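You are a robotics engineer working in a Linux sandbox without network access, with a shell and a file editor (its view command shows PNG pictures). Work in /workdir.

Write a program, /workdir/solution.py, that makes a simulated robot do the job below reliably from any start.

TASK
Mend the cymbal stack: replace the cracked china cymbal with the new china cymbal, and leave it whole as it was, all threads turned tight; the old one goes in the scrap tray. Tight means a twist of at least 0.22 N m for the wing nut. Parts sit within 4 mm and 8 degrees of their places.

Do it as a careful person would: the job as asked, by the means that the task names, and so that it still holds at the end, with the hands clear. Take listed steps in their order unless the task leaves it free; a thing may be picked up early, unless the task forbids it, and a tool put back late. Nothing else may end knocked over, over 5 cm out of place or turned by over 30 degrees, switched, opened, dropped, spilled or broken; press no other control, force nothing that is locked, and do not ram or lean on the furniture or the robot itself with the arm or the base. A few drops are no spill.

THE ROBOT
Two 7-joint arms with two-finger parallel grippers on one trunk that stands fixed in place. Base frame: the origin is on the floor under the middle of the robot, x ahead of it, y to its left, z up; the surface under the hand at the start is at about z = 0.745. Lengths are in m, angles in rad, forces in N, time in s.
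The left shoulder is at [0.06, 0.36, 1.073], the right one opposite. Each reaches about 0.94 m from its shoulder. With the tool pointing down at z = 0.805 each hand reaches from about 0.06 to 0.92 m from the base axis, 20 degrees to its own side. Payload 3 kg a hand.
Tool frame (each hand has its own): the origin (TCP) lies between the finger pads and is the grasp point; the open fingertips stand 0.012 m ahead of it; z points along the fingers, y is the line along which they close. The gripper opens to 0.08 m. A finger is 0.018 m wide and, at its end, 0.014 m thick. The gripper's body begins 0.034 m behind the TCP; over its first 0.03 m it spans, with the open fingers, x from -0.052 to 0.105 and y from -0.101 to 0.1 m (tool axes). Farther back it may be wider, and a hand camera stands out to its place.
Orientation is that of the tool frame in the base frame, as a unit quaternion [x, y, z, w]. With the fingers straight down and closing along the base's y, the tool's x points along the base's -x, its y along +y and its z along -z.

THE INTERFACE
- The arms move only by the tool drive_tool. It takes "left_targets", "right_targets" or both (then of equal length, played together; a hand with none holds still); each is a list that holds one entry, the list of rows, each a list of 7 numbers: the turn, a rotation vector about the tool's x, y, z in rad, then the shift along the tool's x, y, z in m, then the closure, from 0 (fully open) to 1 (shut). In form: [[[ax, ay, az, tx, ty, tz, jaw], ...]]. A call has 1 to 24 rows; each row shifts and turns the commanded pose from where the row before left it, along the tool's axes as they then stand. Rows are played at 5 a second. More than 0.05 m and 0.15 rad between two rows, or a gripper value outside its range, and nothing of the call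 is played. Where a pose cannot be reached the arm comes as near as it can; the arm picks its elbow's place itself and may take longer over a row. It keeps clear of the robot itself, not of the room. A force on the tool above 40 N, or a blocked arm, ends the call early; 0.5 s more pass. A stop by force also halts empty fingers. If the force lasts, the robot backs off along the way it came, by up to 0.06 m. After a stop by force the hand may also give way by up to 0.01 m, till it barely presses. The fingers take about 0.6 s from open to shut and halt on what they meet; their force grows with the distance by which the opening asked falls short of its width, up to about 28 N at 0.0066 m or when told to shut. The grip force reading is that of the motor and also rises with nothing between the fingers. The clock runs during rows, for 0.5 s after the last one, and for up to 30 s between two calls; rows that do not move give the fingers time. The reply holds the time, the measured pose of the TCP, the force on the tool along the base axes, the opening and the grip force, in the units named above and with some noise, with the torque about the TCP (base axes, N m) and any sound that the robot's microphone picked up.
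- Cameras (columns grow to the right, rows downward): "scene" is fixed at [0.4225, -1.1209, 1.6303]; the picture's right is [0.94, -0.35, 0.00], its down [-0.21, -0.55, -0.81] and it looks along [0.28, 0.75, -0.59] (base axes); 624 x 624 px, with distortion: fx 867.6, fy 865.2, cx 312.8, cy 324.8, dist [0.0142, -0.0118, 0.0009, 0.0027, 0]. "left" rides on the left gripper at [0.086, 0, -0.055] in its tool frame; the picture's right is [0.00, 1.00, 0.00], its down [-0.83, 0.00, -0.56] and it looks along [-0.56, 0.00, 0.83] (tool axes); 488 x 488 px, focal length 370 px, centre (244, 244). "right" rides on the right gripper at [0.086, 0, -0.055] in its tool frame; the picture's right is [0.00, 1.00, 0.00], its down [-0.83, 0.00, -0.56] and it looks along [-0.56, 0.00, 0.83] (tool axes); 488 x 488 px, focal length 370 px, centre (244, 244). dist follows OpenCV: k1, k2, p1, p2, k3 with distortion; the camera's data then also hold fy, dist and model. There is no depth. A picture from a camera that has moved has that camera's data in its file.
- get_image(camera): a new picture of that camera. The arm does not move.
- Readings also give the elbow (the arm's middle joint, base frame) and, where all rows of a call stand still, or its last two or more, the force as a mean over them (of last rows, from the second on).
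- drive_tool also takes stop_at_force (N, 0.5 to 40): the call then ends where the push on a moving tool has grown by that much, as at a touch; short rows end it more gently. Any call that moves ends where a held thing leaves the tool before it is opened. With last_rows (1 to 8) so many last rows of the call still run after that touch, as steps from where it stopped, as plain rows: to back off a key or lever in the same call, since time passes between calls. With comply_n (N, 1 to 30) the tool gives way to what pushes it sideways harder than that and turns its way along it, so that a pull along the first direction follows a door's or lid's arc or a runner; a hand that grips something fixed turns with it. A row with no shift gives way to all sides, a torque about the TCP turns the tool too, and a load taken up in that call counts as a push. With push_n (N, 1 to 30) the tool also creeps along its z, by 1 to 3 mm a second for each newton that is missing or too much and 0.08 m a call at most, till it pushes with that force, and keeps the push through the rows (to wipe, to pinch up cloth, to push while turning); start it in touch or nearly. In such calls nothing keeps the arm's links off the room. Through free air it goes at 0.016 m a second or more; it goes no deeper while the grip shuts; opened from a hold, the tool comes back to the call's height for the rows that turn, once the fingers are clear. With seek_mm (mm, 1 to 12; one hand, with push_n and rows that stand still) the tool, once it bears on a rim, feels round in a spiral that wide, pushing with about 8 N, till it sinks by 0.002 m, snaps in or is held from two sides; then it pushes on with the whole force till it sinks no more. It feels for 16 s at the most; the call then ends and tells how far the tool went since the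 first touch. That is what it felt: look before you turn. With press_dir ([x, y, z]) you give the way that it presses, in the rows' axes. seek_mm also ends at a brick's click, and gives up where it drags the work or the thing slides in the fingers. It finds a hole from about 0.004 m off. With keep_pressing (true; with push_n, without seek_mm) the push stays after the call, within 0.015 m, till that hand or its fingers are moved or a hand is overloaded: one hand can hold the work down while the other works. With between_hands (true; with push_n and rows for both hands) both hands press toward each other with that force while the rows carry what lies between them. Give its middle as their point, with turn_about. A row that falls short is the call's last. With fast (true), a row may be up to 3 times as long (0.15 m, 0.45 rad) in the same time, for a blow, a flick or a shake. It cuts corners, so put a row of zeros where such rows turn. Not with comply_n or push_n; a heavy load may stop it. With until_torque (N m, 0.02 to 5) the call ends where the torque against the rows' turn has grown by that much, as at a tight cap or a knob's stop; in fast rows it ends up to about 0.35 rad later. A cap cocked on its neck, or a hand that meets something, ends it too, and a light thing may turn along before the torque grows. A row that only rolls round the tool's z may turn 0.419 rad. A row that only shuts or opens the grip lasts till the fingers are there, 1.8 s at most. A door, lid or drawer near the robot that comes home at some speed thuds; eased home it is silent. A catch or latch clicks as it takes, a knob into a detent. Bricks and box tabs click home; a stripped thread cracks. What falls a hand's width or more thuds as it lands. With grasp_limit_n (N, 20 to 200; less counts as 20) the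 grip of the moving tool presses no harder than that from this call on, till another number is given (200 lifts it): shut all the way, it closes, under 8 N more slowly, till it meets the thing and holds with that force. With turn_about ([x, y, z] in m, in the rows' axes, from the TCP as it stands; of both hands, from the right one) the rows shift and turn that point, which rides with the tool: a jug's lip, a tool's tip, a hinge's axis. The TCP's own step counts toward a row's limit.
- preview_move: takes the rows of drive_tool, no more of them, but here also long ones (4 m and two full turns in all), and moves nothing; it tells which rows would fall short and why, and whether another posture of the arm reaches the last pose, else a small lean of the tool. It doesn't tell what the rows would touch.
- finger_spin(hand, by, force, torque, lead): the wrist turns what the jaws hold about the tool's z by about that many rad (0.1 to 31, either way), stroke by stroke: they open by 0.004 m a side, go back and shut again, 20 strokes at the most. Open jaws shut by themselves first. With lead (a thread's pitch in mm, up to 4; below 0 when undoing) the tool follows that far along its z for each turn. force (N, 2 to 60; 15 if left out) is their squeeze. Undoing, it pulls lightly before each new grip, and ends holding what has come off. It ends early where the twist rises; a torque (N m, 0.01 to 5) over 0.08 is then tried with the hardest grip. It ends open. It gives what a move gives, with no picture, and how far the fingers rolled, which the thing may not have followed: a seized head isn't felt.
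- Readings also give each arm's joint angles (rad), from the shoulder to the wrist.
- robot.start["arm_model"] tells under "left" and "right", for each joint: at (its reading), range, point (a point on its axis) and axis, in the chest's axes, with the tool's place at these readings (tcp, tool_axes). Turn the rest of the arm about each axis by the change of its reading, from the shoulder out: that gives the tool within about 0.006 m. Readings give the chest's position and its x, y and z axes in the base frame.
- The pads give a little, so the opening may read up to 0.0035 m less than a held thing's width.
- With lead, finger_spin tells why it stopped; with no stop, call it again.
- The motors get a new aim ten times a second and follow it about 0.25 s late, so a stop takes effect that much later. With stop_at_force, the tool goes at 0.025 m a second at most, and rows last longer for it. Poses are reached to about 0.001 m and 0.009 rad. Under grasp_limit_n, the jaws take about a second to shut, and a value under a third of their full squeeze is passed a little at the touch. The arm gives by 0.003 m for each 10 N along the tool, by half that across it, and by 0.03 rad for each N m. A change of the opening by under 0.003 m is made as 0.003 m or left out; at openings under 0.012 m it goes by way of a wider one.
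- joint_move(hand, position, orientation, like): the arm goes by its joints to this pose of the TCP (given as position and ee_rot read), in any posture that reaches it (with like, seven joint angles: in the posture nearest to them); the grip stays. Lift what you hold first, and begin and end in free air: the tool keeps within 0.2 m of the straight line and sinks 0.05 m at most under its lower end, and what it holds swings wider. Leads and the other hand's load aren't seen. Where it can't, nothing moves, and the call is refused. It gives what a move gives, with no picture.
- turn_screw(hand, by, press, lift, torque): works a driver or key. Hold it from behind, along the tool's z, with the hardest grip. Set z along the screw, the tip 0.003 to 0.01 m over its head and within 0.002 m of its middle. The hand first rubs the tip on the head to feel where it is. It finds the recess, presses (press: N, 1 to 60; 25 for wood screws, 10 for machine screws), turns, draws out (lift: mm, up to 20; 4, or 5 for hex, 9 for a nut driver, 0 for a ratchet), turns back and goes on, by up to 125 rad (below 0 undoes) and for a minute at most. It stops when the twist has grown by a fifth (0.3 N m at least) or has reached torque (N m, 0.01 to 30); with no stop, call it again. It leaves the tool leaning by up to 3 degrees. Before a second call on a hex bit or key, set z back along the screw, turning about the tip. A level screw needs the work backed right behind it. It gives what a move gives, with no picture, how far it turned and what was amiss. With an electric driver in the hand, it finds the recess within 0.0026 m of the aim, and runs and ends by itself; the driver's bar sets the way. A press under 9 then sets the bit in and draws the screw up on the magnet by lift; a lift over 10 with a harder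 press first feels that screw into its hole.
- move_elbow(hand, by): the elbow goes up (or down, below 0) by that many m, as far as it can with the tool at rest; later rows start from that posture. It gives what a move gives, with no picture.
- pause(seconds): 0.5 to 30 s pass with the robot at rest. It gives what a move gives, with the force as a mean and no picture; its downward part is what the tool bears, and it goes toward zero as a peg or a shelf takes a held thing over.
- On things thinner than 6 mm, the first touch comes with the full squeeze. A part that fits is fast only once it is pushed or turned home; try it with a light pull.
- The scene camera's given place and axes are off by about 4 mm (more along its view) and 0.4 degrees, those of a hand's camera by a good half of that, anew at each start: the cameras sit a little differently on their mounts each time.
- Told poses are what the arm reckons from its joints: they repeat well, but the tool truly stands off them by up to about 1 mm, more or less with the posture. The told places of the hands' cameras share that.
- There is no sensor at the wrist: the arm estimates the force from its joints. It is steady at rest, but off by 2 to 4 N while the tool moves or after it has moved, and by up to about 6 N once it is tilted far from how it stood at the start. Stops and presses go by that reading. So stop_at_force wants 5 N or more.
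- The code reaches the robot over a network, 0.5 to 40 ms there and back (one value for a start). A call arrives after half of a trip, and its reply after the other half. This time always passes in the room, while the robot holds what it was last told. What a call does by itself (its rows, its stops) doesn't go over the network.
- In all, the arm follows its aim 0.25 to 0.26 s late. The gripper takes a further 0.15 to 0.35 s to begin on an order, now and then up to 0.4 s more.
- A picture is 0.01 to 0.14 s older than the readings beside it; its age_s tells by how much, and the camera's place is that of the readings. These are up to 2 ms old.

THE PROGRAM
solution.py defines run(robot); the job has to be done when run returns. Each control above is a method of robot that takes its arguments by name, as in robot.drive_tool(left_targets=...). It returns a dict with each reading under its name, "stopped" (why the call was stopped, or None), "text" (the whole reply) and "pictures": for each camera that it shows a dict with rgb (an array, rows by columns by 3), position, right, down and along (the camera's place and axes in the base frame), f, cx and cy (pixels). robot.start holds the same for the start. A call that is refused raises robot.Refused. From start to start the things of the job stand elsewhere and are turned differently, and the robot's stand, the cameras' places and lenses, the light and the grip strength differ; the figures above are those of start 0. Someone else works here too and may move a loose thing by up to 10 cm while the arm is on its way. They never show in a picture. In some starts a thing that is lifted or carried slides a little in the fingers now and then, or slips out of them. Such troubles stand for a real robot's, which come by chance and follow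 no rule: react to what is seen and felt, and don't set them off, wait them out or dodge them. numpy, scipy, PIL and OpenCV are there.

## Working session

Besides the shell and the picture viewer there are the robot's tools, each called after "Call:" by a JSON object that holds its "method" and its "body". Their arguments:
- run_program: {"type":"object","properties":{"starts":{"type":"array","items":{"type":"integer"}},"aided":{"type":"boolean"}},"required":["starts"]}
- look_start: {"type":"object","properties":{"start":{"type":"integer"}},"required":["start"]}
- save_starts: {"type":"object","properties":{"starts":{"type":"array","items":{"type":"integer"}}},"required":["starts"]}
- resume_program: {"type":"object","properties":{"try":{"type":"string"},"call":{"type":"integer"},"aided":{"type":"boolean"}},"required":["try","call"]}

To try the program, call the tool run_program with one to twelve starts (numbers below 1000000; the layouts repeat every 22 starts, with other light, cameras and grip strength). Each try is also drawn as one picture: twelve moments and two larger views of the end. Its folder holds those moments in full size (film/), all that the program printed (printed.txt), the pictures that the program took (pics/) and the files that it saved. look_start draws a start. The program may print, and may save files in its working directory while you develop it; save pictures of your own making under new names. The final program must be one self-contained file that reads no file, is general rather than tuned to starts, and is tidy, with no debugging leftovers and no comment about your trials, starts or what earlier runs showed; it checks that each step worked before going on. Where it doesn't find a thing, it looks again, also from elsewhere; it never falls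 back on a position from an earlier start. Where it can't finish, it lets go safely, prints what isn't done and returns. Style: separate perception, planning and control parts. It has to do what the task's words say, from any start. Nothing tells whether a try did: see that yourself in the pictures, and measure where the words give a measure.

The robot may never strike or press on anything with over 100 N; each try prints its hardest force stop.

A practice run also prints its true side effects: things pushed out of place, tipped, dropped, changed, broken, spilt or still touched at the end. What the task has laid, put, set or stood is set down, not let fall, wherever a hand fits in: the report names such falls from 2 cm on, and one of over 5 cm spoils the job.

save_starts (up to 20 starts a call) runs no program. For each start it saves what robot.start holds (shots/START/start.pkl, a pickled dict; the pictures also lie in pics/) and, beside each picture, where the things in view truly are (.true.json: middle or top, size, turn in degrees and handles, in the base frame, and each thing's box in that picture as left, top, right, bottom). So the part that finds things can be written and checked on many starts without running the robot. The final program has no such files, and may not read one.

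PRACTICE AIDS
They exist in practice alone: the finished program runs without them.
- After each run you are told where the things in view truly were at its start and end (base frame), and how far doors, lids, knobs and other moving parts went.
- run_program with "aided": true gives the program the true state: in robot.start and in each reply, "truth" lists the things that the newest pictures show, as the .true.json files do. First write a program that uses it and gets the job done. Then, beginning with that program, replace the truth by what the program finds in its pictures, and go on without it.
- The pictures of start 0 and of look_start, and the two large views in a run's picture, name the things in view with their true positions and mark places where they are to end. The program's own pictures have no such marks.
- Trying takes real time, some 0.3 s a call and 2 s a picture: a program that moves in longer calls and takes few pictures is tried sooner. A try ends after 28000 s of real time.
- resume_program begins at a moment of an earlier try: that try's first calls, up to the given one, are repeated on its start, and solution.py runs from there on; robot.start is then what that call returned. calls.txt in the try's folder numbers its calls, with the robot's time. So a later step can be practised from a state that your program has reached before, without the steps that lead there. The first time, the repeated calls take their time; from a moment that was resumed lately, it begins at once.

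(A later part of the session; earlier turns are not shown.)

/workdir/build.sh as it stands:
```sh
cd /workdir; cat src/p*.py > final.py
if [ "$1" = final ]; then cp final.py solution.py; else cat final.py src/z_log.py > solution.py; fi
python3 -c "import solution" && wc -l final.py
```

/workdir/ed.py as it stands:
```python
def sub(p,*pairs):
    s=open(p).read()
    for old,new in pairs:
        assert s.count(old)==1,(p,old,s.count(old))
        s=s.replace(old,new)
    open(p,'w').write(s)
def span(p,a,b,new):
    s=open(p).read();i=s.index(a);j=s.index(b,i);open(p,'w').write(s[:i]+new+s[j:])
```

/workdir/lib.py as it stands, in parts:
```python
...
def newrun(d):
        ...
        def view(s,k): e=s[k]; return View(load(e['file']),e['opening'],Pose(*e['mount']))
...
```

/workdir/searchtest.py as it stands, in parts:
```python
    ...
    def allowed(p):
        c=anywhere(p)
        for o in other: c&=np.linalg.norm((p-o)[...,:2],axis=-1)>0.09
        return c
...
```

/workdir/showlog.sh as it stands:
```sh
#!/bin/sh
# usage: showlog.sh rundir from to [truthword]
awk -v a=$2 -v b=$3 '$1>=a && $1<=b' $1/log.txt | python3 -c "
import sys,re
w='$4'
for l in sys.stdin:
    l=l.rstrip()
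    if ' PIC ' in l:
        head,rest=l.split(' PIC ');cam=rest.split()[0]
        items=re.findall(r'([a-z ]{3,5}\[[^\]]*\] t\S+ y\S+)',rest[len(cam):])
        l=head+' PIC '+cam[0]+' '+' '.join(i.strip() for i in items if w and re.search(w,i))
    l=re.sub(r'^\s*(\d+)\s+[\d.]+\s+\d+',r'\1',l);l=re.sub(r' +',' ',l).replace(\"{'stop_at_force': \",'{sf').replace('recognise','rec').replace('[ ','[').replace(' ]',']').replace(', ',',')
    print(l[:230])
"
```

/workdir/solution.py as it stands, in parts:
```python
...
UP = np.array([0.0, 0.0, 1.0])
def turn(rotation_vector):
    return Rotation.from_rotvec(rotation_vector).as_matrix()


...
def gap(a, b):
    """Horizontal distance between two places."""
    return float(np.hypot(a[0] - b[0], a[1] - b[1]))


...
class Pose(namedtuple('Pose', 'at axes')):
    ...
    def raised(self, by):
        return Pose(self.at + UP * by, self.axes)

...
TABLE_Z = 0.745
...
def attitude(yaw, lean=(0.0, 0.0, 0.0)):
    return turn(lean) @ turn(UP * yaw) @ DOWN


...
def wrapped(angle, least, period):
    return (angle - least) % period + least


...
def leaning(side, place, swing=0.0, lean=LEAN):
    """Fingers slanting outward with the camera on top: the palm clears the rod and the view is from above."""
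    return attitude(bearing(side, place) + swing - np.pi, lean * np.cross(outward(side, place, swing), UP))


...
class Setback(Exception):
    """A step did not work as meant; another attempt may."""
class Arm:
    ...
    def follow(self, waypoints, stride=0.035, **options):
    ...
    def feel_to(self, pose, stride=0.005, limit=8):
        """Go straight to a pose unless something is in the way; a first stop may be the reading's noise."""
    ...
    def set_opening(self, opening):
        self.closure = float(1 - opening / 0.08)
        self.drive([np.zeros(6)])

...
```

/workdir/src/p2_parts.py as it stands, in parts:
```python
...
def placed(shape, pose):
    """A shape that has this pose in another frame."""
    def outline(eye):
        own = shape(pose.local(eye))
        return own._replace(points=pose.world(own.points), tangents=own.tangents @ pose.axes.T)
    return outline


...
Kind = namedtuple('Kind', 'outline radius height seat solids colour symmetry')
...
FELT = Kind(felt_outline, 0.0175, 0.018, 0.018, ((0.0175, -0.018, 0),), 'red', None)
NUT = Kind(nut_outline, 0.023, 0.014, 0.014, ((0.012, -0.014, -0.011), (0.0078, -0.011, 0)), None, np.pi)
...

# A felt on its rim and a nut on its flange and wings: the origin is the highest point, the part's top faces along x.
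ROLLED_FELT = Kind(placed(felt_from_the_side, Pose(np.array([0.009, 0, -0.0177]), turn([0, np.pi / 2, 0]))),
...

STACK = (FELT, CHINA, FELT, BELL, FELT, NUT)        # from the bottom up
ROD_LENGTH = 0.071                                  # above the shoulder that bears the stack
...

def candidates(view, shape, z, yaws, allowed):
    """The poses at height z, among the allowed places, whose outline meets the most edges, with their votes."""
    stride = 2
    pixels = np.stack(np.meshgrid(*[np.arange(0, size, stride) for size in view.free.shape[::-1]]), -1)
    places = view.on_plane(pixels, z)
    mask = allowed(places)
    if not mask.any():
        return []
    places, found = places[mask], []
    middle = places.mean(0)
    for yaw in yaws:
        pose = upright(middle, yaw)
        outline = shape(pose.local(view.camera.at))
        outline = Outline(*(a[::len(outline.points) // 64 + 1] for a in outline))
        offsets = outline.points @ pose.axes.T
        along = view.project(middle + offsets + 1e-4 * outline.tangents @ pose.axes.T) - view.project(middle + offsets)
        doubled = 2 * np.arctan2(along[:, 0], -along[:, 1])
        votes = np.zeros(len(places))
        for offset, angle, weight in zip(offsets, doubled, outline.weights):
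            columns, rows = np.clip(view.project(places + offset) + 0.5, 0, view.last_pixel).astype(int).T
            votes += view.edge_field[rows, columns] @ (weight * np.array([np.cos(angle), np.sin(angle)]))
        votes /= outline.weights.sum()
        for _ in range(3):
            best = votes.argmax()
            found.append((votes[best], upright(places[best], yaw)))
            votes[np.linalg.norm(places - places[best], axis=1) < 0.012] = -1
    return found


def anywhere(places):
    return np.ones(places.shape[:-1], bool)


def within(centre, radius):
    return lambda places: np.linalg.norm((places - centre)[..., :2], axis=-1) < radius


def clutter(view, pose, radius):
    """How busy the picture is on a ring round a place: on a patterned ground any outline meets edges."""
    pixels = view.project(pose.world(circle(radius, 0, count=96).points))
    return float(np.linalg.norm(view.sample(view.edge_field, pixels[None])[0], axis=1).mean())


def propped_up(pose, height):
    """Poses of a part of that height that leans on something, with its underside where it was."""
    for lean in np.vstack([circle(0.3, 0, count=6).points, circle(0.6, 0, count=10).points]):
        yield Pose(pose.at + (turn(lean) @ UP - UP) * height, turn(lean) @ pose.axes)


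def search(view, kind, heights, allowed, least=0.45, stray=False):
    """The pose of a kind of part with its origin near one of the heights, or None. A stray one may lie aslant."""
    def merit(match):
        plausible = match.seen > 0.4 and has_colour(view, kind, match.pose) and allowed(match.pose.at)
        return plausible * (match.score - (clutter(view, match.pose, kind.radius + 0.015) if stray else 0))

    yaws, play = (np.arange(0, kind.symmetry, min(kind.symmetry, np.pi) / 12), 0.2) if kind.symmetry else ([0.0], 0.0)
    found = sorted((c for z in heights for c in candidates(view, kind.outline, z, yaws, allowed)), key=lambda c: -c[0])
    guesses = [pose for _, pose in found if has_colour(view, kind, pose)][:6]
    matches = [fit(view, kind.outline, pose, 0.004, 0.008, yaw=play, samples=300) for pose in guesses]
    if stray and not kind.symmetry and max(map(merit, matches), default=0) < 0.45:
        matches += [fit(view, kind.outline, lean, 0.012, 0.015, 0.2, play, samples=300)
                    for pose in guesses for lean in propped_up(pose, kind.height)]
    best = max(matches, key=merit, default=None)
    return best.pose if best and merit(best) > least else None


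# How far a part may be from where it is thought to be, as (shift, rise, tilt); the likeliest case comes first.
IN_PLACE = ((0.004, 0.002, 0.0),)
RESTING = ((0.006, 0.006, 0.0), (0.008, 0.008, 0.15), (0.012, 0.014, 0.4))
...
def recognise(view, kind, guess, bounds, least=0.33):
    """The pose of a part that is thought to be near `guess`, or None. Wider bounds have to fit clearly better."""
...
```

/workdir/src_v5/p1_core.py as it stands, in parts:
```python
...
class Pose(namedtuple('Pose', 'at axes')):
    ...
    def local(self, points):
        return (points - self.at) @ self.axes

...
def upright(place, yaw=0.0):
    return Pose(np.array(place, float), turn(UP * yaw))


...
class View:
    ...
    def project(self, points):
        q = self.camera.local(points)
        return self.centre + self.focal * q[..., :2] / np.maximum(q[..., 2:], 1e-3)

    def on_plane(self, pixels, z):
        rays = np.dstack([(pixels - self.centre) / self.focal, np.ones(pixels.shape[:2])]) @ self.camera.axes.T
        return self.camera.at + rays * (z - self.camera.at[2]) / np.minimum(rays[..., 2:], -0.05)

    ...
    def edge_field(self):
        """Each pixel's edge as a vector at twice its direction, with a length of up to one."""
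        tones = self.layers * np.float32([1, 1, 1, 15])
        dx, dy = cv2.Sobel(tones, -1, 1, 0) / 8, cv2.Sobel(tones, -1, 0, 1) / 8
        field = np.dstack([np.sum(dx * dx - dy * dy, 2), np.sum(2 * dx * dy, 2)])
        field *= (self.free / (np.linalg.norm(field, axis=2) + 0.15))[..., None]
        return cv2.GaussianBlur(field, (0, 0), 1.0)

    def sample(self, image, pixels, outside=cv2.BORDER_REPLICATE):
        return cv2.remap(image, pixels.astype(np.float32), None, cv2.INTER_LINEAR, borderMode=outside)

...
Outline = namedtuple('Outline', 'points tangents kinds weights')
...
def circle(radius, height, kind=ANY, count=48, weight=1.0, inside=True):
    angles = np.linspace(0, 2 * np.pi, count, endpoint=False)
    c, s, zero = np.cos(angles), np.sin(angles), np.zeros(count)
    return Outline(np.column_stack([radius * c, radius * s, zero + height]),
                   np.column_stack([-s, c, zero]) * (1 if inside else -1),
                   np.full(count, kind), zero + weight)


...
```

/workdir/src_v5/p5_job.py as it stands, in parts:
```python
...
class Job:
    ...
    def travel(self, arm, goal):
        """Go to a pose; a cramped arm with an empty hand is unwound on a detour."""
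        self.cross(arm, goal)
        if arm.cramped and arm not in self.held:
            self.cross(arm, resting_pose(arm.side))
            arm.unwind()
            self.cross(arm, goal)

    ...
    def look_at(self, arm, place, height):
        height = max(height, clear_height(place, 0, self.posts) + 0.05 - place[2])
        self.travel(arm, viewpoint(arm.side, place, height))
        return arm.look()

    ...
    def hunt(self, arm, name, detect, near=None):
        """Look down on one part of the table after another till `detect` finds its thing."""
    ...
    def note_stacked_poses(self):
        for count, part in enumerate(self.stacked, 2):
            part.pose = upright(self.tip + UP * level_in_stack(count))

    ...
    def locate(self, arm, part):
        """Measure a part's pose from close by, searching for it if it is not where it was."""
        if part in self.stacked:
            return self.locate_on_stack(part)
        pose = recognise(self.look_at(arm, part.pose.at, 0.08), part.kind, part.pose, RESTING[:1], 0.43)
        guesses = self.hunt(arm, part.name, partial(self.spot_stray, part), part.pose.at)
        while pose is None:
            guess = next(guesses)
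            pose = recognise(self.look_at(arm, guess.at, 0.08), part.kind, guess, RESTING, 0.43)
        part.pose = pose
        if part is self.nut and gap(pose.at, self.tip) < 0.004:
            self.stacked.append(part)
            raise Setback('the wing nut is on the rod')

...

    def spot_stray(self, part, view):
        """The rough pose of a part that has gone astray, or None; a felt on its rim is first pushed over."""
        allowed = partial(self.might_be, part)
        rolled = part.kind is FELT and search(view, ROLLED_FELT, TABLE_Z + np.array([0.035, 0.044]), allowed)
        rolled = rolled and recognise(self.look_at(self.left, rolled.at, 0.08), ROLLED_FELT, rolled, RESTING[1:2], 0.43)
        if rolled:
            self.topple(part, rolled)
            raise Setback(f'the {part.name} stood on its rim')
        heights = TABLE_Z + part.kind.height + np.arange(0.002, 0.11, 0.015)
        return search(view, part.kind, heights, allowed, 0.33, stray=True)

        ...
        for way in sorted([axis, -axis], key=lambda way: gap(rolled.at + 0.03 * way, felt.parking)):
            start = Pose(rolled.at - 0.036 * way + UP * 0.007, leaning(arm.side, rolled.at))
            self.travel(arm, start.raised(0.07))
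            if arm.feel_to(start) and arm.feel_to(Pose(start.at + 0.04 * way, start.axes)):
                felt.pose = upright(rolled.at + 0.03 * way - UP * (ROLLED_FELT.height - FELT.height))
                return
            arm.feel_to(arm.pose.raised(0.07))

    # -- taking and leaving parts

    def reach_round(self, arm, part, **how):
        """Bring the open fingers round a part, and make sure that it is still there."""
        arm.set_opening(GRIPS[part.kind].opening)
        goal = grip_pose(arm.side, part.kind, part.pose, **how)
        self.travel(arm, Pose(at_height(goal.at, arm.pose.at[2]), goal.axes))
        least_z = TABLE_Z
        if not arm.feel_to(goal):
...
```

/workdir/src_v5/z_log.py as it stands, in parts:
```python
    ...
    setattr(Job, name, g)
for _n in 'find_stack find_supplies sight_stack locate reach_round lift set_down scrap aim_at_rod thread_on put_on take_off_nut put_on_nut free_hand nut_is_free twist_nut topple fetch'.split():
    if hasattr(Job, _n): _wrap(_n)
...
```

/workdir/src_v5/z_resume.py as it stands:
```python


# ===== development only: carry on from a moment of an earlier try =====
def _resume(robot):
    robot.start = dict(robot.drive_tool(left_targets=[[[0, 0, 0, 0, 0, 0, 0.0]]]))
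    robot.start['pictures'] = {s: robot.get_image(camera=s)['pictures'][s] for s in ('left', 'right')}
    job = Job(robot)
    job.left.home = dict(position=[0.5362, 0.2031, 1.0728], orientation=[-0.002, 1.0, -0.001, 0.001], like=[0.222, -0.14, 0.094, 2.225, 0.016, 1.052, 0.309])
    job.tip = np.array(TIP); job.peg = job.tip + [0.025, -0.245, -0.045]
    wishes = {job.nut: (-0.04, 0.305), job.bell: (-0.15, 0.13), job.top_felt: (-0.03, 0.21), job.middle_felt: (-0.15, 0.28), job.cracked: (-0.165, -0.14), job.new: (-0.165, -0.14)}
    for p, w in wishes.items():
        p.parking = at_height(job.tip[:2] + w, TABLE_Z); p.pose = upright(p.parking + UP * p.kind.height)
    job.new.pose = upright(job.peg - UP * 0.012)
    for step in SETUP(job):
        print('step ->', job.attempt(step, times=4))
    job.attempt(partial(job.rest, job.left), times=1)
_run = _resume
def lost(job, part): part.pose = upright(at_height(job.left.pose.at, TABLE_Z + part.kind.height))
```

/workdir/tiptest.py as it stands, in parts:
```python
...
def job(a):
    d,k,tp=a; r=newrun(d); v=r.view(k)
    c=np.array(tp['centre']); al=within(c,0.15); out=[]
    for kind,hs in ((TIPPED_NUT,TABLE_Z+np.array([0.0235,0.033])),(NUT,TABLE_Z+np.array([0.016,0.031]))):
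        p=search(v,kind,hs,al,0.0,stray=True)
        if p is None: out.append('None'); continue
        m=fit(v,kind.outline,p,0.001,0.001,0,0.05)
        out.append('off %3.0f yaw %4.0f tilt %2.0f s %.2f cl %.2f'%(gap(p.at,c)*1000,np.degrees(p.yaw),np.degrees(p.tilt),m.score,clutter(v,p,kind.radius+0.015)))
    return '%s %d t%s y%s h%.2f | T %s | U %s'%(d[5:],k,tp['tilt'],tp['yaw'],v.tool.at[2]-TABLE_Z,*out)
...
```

View /workdir/m1.png

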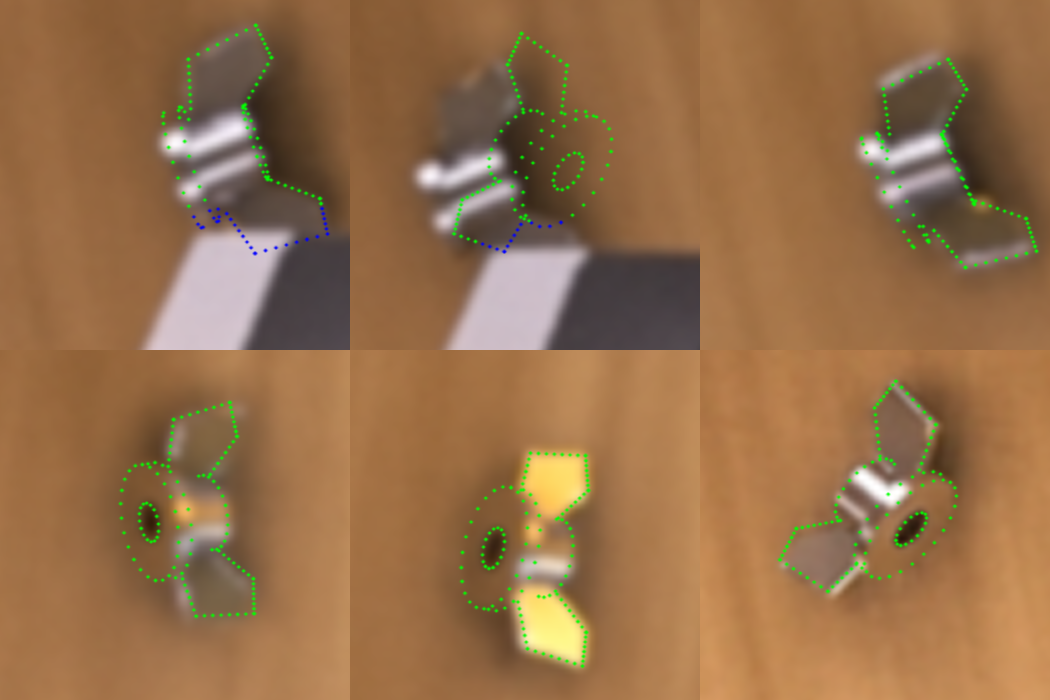

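```bash
cd /workdir; cat searchtest.py | head -40; python3 - <<'EOF'
from ed import sub, span
sub('src/p1_core.py',
('''    def sample(self, image, pixels, outside''','''    def edges_at(self, points):
        columns, rows = np.clip(self.project(points) + 0.5, 0, self.last_pixel).astype(int).T
        return self.edge_field[rows, columns]

    def sample(self, image, pixels, outside'''))
span('src/p2_parts.py','def candidates(','def anywhere(','''def clutter(view, kind, places):
    """How busy the picture is on a ring round a part at the places: on a patterned ground any outline meets edges."""
    ring = circle(kind.radius + 0.015, 0).points
    return np.mean([np.linalg.norm(view.edges_at(places + offset), axis=-1) for offset in ring], 0)


def candidates(view, kind, z, allowed, stray):
    """The poses at height z, among the allowed places, whose outline meets the most edges, with their votes."""
    stride = 2
    pixels = np.stack(np.meshgrid(*[np.arange(0, size, stride) for size in view.free.shape[::-1]]), -1)
    places = view.on_plane(pixels, z)
    mask = allowed(places)
    if not mask.any():
        return []
    places, found = places[mask], []
    middle = places.mean(0)
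    handicap = clutter(view, kind, places) if stray else 0
    for yaw in np.arange(0, kind.symmetry, min(kind.symmetry, np.pi) / 12) if kind.symmetry else [0.0]:
        pose = upright(middle, yaw)
        outline = kind.outline(pose.local(view.camera.at))
        outline = Outline(*(a[::len(outline.points) // 64 + 1] for a in outline))
        offsets = outline.points @ pose.axes.T
        along = view.project(middle + offsets + 1e-4 * outline.tangents @ pose.axes.T) - view.project(middle + offsets)
        doubled = 2 * np.arctan2(along[:, 0], -along[:, 1])
        votes = sum(view.edges_at(places + offset) @ (weight * np.array([np.cos(angle), np.sin(angle)]))
                    for offset, angle, weight in zip(offsets, doubled, outline.weights / outline.weights.sum()))
        votes -= handicap
        for _ in range(3):
            best = votes.argmax()
            found.append((votes[best], upright(places[best], yaw)))
            votes[np.linalg.norm(places - places[best], axis=1) < 0.012] = -np.inf
    return found


''')
span('src/p2_parts.py','def clutter(view, pose, radius):','def propped_up(','')
sub('src/p2_parts.py',
("(clutter(view, match.pose, kind.radius + 0.015) if stray else 0)","(clutter(view, kind, match.pose.at) if stray else 0)"),
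("""    yaws, play = (np.arange(0, kind.symmetry, min(kind.symmetry, np.pi) / 12), 0.2) if kind.symmetry else ([0.0], 0.0)
    found = sorted((c for z in heights for c in candidates(view, kind.outline, z, yaws, allowed)), key=lambda c: -c[0])
""","""    play = 0.2 if kind.symmetry else 0.0
    found = sorted((c for z in heights for c in candidates(view, kind, z, allowed, stray)), key=lambda c: -c[0])
"""))
EOF
sed -i 's/clutter(v,p,kind.radius+0.015)/clutter(v,kind,p.at)/; s/<=(3 if/<=(6 if/; s/Pool(4)/Pool(2)/; s/,.runs.034_start58.//' tiptest.py; python3 tiptest.py
```

```text
from lib import *
import sys
K={'nut':NUT,'felt':FELT,'bell':BELL,'cracked':CHINA,'new':CHINA}
def test(d,k,word,may_lean=True):
    r=newrun(d);v=r.view(k);kind=K[word];T=r.true(k,word)
    t0=time.time()
    other=[np.array(t['centre']) for w in ('cracked','new') if w!=word and kind is CHINA for t in r.true(k,w)]
    def allowed(p):
        c=anywhere(p)
        for o in other: c&=np.linalg.norm((p-o)[...,:2],axis=-1)>0.09
        return c
    p=search(v,kind,TABLE_Z+kind.height+np.arange(0.002,0.11,0.015),allowed,0.33,True)
    m=p and fit(v,kind.outline,p,0.001,0.001,0.01)
    print(d[-11:],k,word,'true',[([round(c*1000) for c in t['centre']],t['tilt']) for t in T],'->',p and ((p.world(-UP*(0.003 if kind is NUT else kind.height/2))*1000).round(),round(np.degrees(p.tilt)),round(m.score,2),round(clutter(v,p,kind.radius+.015),2)),'%.0fs'%(time.time()-t0),flush=True)
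if __name__=='__main__':
  for d in sorted(sum([glob.glob(a) for a in sys.argv[1:]],[])):
    word=None;n=0
    for l in open(d+'/log.txt'):
        g=re.search(r'>> locate (.*)',l)
        if g: w=[w for w in K if w in g[1]][0]; n=n if w==word else 0; word=w
        if re.search(r'search 0.0(23|175|65|9) ',l) and word and int(l.split()[0])>30 and n<2:
            n+=1;test(d,int(l.split()[0]),word)
026_start44 121 t111 y3.0 h0.09 | T off   6 yaw   94 tilt  0 s 0.67 cl 0.04 | U off  84 yaw    0 tilt  0 s 0.34 cl 0.05
036_start64 454 t111 y-171.0 h0.28 | T off   7 yaw   14 tilt  0 s 0.28 cl 0.05 | U off   3 yaw  160 tilt  0 s 0.38 cl 0.05
036_start64 485 t111 y-171.0 h0.28 | T off   8 yaw   22 tilt  0 s 0.32 cl 0.04 | U off   2 yaw  177 tilt  0 s 0.40 cl 0.04
026_start39 129 t111 y138.0 h0.30 | T off 132 yaw  -89 tilt  0 s 0.27 cl 0.03 | U off  21 yaw   53 tilt  0 s 0.37 cl 0.08
026_start39 133 t111 y138.0 h0.30 | T off   6 yaw   50 tilt  0 s 0.61 cl 0.07 | U off  19 yaw  161 tilt  0 s 0.42 cl 0.08
026_start39 137 t111 y138.0 h0.30 | T off   5 yaw   48 tilt  0 s 0.75 cl 0.07 | U off   8 yaw  125 tilt  0 s 0.49 cl 0.08
026_start44 123 t111 y3.0 h0.30 | T off   5 yaw   94 tilt  0 s 0.71 cl 0.07 | U off   9 yaw   32 tilt  0 s 0.39 cl 0.08
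036_start64 456 t111 y-171.0 h0.30 | T off  98 yaw  -85 tilt  0 s 0.35 cl 0.15 | U off   9 yaw   30 tilt  0 s 0.48 cl 0.05
036_start64 458 t111 y-171.0 h0.30 | T off 136 yaw  -95 tilt  0 s 0.33 cl 0.15 | U off  10 yaw  140 tilt  0 s 0.38 cl 0.05
036_start64 460 t111 y-171.0 h0.30 | T off   7 yaw  -81 tilt  0 s 0.46 cl 0.07 | U off   6 yaw   10 tilt  0 s 0.40 cl 0.06
036_start64 466 t111 y-171.0 h0.30 | T off  11 yaw  -81 tilt  0 s 0.63 cl 0.07 | U off  12 yaw   35 tilt  0 s 0.35 cl 0.07
036_start64 113 t0 y0.0 h0.02 | T off  21 yaw   75 tilt  0 s 0.26 cl 0.02 | U off   2 yaw   -0 tilt  0 s 0.56 cl 0.04
036_start68 114 t0 y-1.0 h0.02 | T off  20 yaw   71 tilt  0 s 0.27 cl 0.02 | U off   2 yaw   -2 tilt  0 s 0.58 cl 0.05
036_start65 117 t0 y0.0 h0.02 | T off  21 yaw  -72 tilt  0 s 0.32 cl 0.01 | U off   1 yaw    0 tilt  0 s 0.71 cl 0.05
036_start67 124 t0 y0.0 h0.02 | T off  19 yaw  -35 tilt  0 s 0.32 cl 0.02 | U off   0 yaw   -0 tilt  0 s 0.67 cl 0.04
036_start69 111 t0 y0.0 h0.02 | T off   7 yaw   56 tilt  0 s 0.30 cl 0.01 | U off   2 yaw   -1 tilt  0 s 0.68 cl 0.04
036_start64 428 t0 y-1.0 h0.09 | T off   3 yaw  -99 tilt  0 s 0.26 cl 0.02 | U off   2 yaw  177 tilt  0 s 0.53 cl 0.02
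036_start68 614 t0 y26.0 h0.09 | T off 142 yaw  -53 tilt  0 s 0.46 cl 0.10 | U off   1 yaw   24 tilt  0 s 0.52 cl 0.02
036_start68 597 t0 y38.0 h0.10 | T off   4 yaw  127 tilt  0 s 0.30 cl 0.03 | U off   1 yaw   38 tilt  0 s 0.50 cl 0.03
036_start64 426 t0 y-1.0 h0.30 | T off   2 yaw -130 tilt  0 s 0.34 cl 0.05 | U off   2 yaw  179 tilt  0 s 0.54 cl 0.04
036_start68 143 t0 y-1.0 h0.30 | T off   4 yaw  112 tilt  0 s 0.35 cl 0.08 | U off   7 yaw  177 tilt  0 s 0.56 cl 0.09
036_start68 616 t0 y26.0 h0.30 | T off  14 yaw  114 tilt  0 s 0.34 cl 0.09 | U off   2 yaw   24 tilt  0 s 0.51 cl 0.08
036_start65 145 t0 y0.0 h0.30 | T off 128 yaw -121 tilt  0 s 0.27 cl 0.11 | U off   2 yaw    2 tilt  0 s 0.69 cl 0.09
036_start67 167 t0 y0.0 h0.30 | T off 142 yaw  -95 tilt  0 s 0.23 cl 0.05 | U off   1 yaw    2 tilt  0 s 0.63 cl 0.11
```

```bash
cd /workdir; python3 - <<'EOF'
from ed import sub, span
span('src/p2_parts.py','# A felt on its rim and a nut','STACK = (','''# A felt on its rim, and a nut on its flange and wings: the origin is the highest point, and the top faces along x.
ON_RIM = Pose(np.array([0.009, 0, -0.0177]), turn([0, np.pi / 2, 0]))
ON_WINGS = Pose(np.array([0.0088, 0, -0.0162]), turn([0, 1.94, 0]) @ turn(UP * np.pi / 2))
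FALLEN = {FELT: Kind(placed(felt_from_the_side, ON_RIM), 0.009, 0.035, 0.0, (), 'red', np.pi),
          NUT: Kind(placed(nut_from_the_side, ON_WINGS), 0.026, 0.0235, 0.0, (), None, 2 * np.pi)}

''')
sub('src/p2_parts.py',
('''# How far a part may be from''','''def search_stray(view, kind, allowed, least):
    """A part may have fallen onto others; one that lies on its side stays only on level ground."""
    above_table = [0.0, 0.009] if kind in FALLEN.values() else np.arange(0.002, 0.11, 0.015)
    return search(view, kind, TABLE_Z + kind.height + np.array(above_table), allowed, least, stray=True)


# How far a part may be from'''))
span('src/p5_job.py','''        guesses = self.hunt(arm, part.name''','''        if part is self.nut and gap''','''        part.pose = pose or next(self.hunt(arm, part.name, partial(self.spot_stray, arm, part), part.pose.at))
''')
sub('src/p5_job.py',("if part is self.nut and gap(pose.at, self.tip) < 0.004:","if part is self.nut and gap(part.pose.at, self.tip) < 0.004:"))
span('src/p5_job.py','    def spot_stray(','    # -- taking and leaving','''    def spot_stray(self, arm, part, overview):
        """Look closely at what may be a part that has gone astray; returns its pose or None, or stands it up."""
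        fallen = FALLEN.get(part.kind)
        for kind in filter(None, [fallen, part.kind]):
            guess = search_stray(overview, kind, partial(self.might_be, part), 0.3)
            if guess is None:
                continue
            view = self.look_at(arm, guess.at, 0.08)
            lying = fallen and search_stray(view, fallen, within(guess.at, 0.035), 0.42)
            if lying:
                (self.roll_nut_upright if part is self.nut else self.push_felt_over)(part, lying)
                raise Setback(f'the {part.name} lay on its side')
            pose = kind is part.kind and recognise(view, kind, guess, RESTING, 0.43)
            if pose and (kind.colour or clutter(view, kind, pose.at) < 0.25):
                return pose
        return None

    def push_felt_over(self, felt, lying):
        """Push the top of a felt that stands on its rim, if there is room toward the felt's parking place."""
        arm, axis = self.left, lying.axes[:, 0]
        arm.set_opening(0.0)
        for way in sorted([axis, -axis], key=lambda way: gap(lying.at + 0.03 * way, felt.parking)):
            start = Pose(lying.at - 0.036 * way + UP * 0.007, leaning(arm.side, lying.at))
            self.travel(arm, start.raised(0.07))
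            if arm.feel_to(start) and arm.feel_to(Pose(start.at + 0.04 * way, start.axes)):
                felt.pose = upright(lying.at + 0.03 * way + UP * (FELT.height - FALLEN[FELT].height))
                return
            arm.feel_to(arm.pose.raised(0.07))

    def roll_nut_upright(self, nut, lying):
        """Press lightly on the flange's rim with the shut fingertips, and roll the nut back onto its foot."""
        arm, ahead = self.left, lying.axes[:, 0]
        start = Pose(lying.at + 0.006 * ahead + UP * 0.012, attitude(wrapped(lying.yaw + np.pi / 2, -1.84, np.pi)))
        arm.set_opening(0.0)
        self.travel(arm, start.raised(0.04))
        arm.feel_to(start.raised(-0.006), stride=0.002, limit=5)
        arm.follow([Pose(arm.pose.at - 0.033 * ahead, arm.pose.axes)], stride=0.003, push_n=5)
        arm.follow([arm.pose.raised(0.03)])
        nut.pose = upright(lying.at - 0.02 * ahead + UP * (NUT.height - FALLEN[NUT].height), lying.yaw + np.pi / 2)

''')
sub('src/z_log.py',("topple fetch","push_felt_over roll_nut_upright fetch"))
EOF
sh build.sh; cat src/z_resume.py >> solution.py; cat >> solution.py <<'EOF'
TIP=[0.7862,0.0944,0.8665]
def SETUP(job):
    job.stacked=[job.new, job.middle_felt, job.bell, job.top_felt]; job.note_stacked_poses()
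    job.cracked.pose=upright([0.864,-0.376,0.785])
    lost(job, job.nut)
    return [partial(job.park, job.left, job.nut)]
EOF
python3 - <<'EOF'
from lib import *
r=newrun('runs/037_start119')
for k,at in ((398,[790.9,499,759.9]),(410,[784.1,504.1,764.5]),(425,[788.8,513.9,766.4]),(440,[779.7,518,765.9])):
    v=r.view(k); a=np.array(at)/1000; print(k,clutter(v,NUT,a), search_stray(v,FALLEN[NUT],within(a,0.035),0.42))
EOF
```

```text
1362 final.py
398 0.23907037 None
410 0.2748367 None
425 0.31005406 None
440 0.2934463 None
```

Call:
{"method": "resume_program", "body": {"try": "037_start119", "call": 381, "aided": true}}

```text
start 119: the program ran to its end; ended at 592 s after 37 calls; force stops 0; side effects: none; picture: runs/038_start119/film.png
truly, at the start (base frame, m): cymbal felt middle [0.785, 0.095, 0.845], turned -90.0 degrees; new china cymbal middle [0.81, -0.15, 0.796], turned -90.0 degrees; small bell cymbal middle [0.785, 0.095, 0.823], turned -90.0 degrees; wing nut middle [0.785, 0.095, 0.865], turned -90.0 degrees; cracked china cymbal middle [0.785, 0.095, 0.801], turned -90.0 degrees; scrap top [0.865, -0.377, 0.758], turned -90.0 degrees; cymbal kit board middle [0.85, -0.15, 0.783], turned -90.0 degrees; table cymbal stand middle [0.785, 0.095, 0.81], turned -90.0 degrees; scrap tray middle [0.865, -0.377, 0.766], turned -90.0 degrees
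truly, at the end (base frame, m): wing nut middle [0.745, 0.4, 0.756], turned -180.0 degrees; cracked china cymbal middle [0.864, -0.377, 0.773], turned -136.0 degrees; scrap top [0.865, -0.377, 0.758], turned -90.0 degrees; scrap tray middle [0.865, -0.377, 0.766], turned -90.0 degrees; cymbal kit board middle [0.85, -0.15, 0.783], turned -90.0 degrees; yellow band t-shirt middle [0.962, 0.358, 0.78], its own corners (two of the hem, then the upper outer ends) [[1.004, 0.384, 0.746], [0.964, 0.347, 0.746], [0.849, 0.385, 0.746], [0.932, 0.394, 0.746]], the middle of its top edge [0.93, 0.379, 0.803], 16% lying open
step -> None
calls 37 sim 591.7 real 830 16:wing nut lay on its side
```

```bash
cd /workdir; ./showlog.sh runs/038_start119 3 26 wing | sed 's/ Mz [-0-9.]*//; s/ j \[[^]]*\]//' | cut -c1-210; grep -n "DROP w\|wing nut has slipped" runs/026_start39/log.txt runs/026_start44/log.txt runs/036_start64/log.txt | cut -c1-140; for r in 026_start39 026_start44; do ./showlog.sh runs/$r 112 124 wing | grep -v " fit \|free_hand" | sed 's/ F \[.*\] Mz [-0-9.]*//' | cut -c1-110; done
```

```text
3 PIC r wing [686,317,753] t111 y124.0
3 >> locate wing nut
4 l 24 [756.9 287.1 850.3] y-2.78 F [-0.6,-0.1,-0.1] w 0.0797 0.0
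5 l 6 [756.1 287.9 838.1] y-3.25 F [-0.6,-0.2,0.4] w 0.0797 0.0
6 PIC l wing [686,317,753] t111 y124.0
6 fit rec [759.2 286. 760.7] d [-1.1 -1.3 1.7] tilt 0.0 yaw 6 score 0.12 seen 1.00 tier 0 NONE
7 l 8 [719.7 291.5 1045.4] y-3.25 F [2.4,0.5,-0.9] w 0.0797 0.1
8 PIC l wing [686,317,753] t111 y124.0
8 search 0.026 (array([694.4,319. ,779.6]),-146,0)
9 l 8 [689.4 319.6 859.9] y-3.21 F [-0.9,0.5,-0.8] w 0.0797 0.0
10 PIC l wing [686,317,753] t111 y124.0
10 search 0.026 (array([692.6,320. ,769.1]),-146,0)
10 >> roll_nut_upright wing nut
11 l 1 [689.4 319.6 860.1] y-3.21 F [-0.9,0.5,-0.8] w 0.0 18.4
12 l 22 [686.9 317.3 820.9] y-0.97 F [-2.2,-0.4,-0.6] w 0.0 18.9
13 l 24 [687.6 316.8 779.6] y-0.97 F [-0.2,-0.3,0.1] w 0.0 18.6 {sf5} ['stopped in row 24 (left hand): the force on the tool changed by as much as was asked; the ']
14 l 4 [688. 316.7 779.6] y-0.97 F [0.9,0.8,0.4] w 0.0 18.7 {sf5} ['stopped in row 3 (left hand): the force on the tool changed by as much as was asked; the c']
15 l 12 [715.6 335.5 778.] y-0.97 F [-1.6,1.1,3.6] w 0.0 19.5 {'push_n': 5}
16 l 2 [715.4 335.9 807.] y-0.97 F [-1.5,0.5,-0.4] w 0.0 19.1
16 !! SETBACK the wing nut lay on its side
16 >> free_hand
17 l 1 [715.2 335.7 806.7] y-0.97 F [-1.5,-0.3,-0.5] w 0.0605 0.1
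18 l 23 [715. 335.5 914.7] y-0.97 F [-2.4,-0.4,-2.3] w 0.0605 0.0 {sf12}
18 >> free_hand
18 >> locate wing nut
19 l 23 [704.3 330.8 839.] y-3.19 F [-0.2,0.3,0.8] w 0.0605 0.0
20 PIC l wing [708,331,756] t0 y132.0
20 fit rec [708. 330.2 757.7] d [-1.1 -1.1 -1.9] tilt 0.0 yaw -48 score 0.56 seen 1.00 tier 0
20 swing 0.0
20 >> reach_round wing nut
21 l 1 [704.4 330.9 839.1] y-3.19 F [-0.2,0.2,0.8] w 0.0573 0.1
22 l 23 [707.5 330.9 838.7] y-0.84 F [-1.1,0.7,0.9] w 0.0573 0.1
23 l 17 [707.6 330.8 762.6] y-0.84 F [-1.4,0.7,0.5] w 0.0573 0.1 {sf8}
24 PIC l wing [708,331,756] t0 y132.0
24 fit rec [708.3 330.2 758.4] d [0.2 0.1 0.7] tilt 0.0 yaw -49 score 0.62 seen 1.00 tier 0
25 l 2 [707.5 330.8 762.7] y-0.85 F [-2.7,1.5,-1.3] w 0.0573 0.0
26 l 1 [706.8 331.2 762.3] y-0.85 F [0.4,2.4,-0.6] w 0.0141 23.4
26 >> lift wing nut
runs/026_start39/log.txt:153: 121  166.5  269 ## DROP wing nut [766.5 219.3 902.6]
runs/026_start39/log.txt:155: 122  166.5  269 !! SETBACK the wing nut has slipped out of the fingers
runs/026_start44/log.txt:147: 115  164.8  271 ## DROP wing nut [755.8 305.9 803.3]
runs/026_start44/log.txt:149: 116  164.8  272 !! SETBACK the wing nut has slipped out of the fingers
runs/036_start64/log.txt:720: 440  599.8  815 ## DROP wing nut [782.3 214.2 903.1]
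runs/036_start64/log.txt:722: 441  599.8  816 !! SETBACK the wing nut has slipped out of the fingers
112 l 2 [785.1 93.6 877.9] y-3.14 w 0.0581 0.0
113 l 1 [785.1 93.8 878.] y-3.14 w 0.0139 29.2
114 l 9 [784.4 93.7 878.7] y0.00 w 0.0139 28.7
114 >> nut_is_free
115 l 4 [785. 94.1 882.1] y0.00 w 0.0139 28.8
116 l 2 [784.3 93.5 879.] y0.00 w 0.0139 29.3
116 >> lift wing nut
117 l 5 [783.9 93.5 894.5] y0.00 w 0.0135 29.2 {sf10}
118 PIC l wing [785,94,882] t1 y0.0
118 held (array([783.8,92.9,885.4]),'d',array([-0.4,-0.1,-5.3]),'tilt 0.8')
118 >> set_down
119 l 5 [766.8 219.2 902.8] y0.00 w 0.0337 0.0
120 l 3 [766.8 219.9 902.6] y0.00 w 0.0 22.1
121 l 1 [766.8 219.9 902.5] y0.00 w 0.0 22.4
121 ## DROP wing nut [766.5 219.3 902.6]
122 PIC l wing [722,347,753] t111 y138.0
122 !! SETBACK the wing nut has slipped out of the fingers
123 l 1 [766.8 220. 902.6] y0.00 w 0.0799 0.0
124 l 4 [766.8 220.2 914.2] y0.00 w 0.0799 0.0 {sf12}
124 >> take_off_nut
124 >> locate wing nut
112 PIC l wing [786,95,889] t0 y0.0
112 held (array([786.6,94.3,892.8]),'d',array([0.2,-0.2,0.4]),'tilt 1.1')
112 >> set_down
113 l 11 [755.1 305.6 802.8] y0.00 w 0.034 0.1 ['heard: thud']
114 l 3 [755.1 305.5 802.9] y0.00 w 0.0 21.0
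115 l 1 [755.1 305.5 802.9] y0.00 w 0.0 21.0
115 ## DROP wing nut [755.8 305.9 803.3]
116 PIC l wing [772,285,753] t111 y3.0
116 !! SETBACK the wing nut has slipped out of the fingers
117 l 1 [755.1 305.5 802.9] y0.00 w 0.0799 0.0
118 l 24 [754.8 304.7 915.1] y0.00 w 0.0799 0.2 {sf12}
118 >> take_off_nut
118 >> locate wing nut
119 l 24 [752. 305.2 849.9] y-2.76 w 0.0799 0.0
120 l 5 [751.3 305.7 839.1] y-3.22 w 0.0799 0.1
121 PIC l wing [772,285,753] t111 y3.0
122 l 8 [715.4 308.4 1045.5] y-3.22 w 0.0799 0.0
123 PIC l wing [772,285,753] t111 y3.0
123 search 0.023 (array([577.4,303.5,822.8]),106,0,0.55)
124 l 8 [573.5 303.7 902.7] y-3.25 w 0.0799 0.1
```

```bash
cd /workdir; ls; wc -l src/*.py; cat build.sh; cat src/z_resume.py
```

```text
aided1.py
base2.py
build.sh
colourtest.py
dev.py
ed.py
explore_base.py
feltgeo.py
final.py
geo.py
lib.py
m1.png
m2.png
merit.py
mont.py
pics
rolltest.py
runs
scores.py
searchtest.py
shots
show.py
show.txt
showlog.sh
slides.py
solution.py
src
src_v1
src_v2
src_v3
src_v4
src_v5
start0
stats.py
tiptest.py
tw1.png
tw2.png
twists.py
   28 src/p0_head.py
  250 src/p1_core.py
  273 src/p2_parts.py
  157 src/p3_plan.py
  123 src/p4_arm.py
  531 src/p5_job.py
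   28 src/z_drop.py
   86 src/z_log.py
   18 src/z_resume.py
 1494 total
cd /workdir; cat src/p*.py > final.py
if [ "$1" = final ]; then cp final.py solution.py; else cat final.py src/z_log.py > solution.py; fi
python3 -c "import solution" && wc -l final.py


# ===== development only: carry on from a moment of an earlier try =====
def _resume(robot):
    robot.start = dict(robot.drive_tool(left_targets=[[[0, 0, 0, 0, 0, 0, 0.0]]]))
    robot.start['pictures'] = {s: robot.get_image(camera=s)['pictures'][s] for s in ('left', 'right')}
    job = Job(robot)
    job.left.home = dict(position=[0.5362, 0.2031, 1.0728], orientation=[-0.002, 1.0, -0.001, 0.001], like=[0.222, -0.14, 0.094, 2.225, 0.016, 1.052, 0.309])
    job.tip = np.array(TIP); job.peg = job.tip + [0.025, -0.245, -0.045]
    wishes = {job.nut: (-0.04, 0.305), job.bell: (-0.15, 0.13), job.top_felt: (-0.03, 0.21), job.middle_felt: (-0.15, 0.28), job.cracked: (-0.165, -0.14), job.new: (-0.165, -0.14)}
    for p, w in wishes.items():
        p.parking = at_height(job.tip[:2] + w, TABLE_Z); p.pose = upright(p.parking + UP * p.kind.height)
    job.new.pose = upright(job.peg - UP * 0.012)
    for step in SETUP(job):
        print('step ->', job.attempt(step, times=4))
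    job.attempt(partial(job.rest, job.left), times=1)
_run = _resume
def lost(job, part): part.pose = upright(at_height(job.left.pose.at, TABLE_Z + part.kind.height))
```

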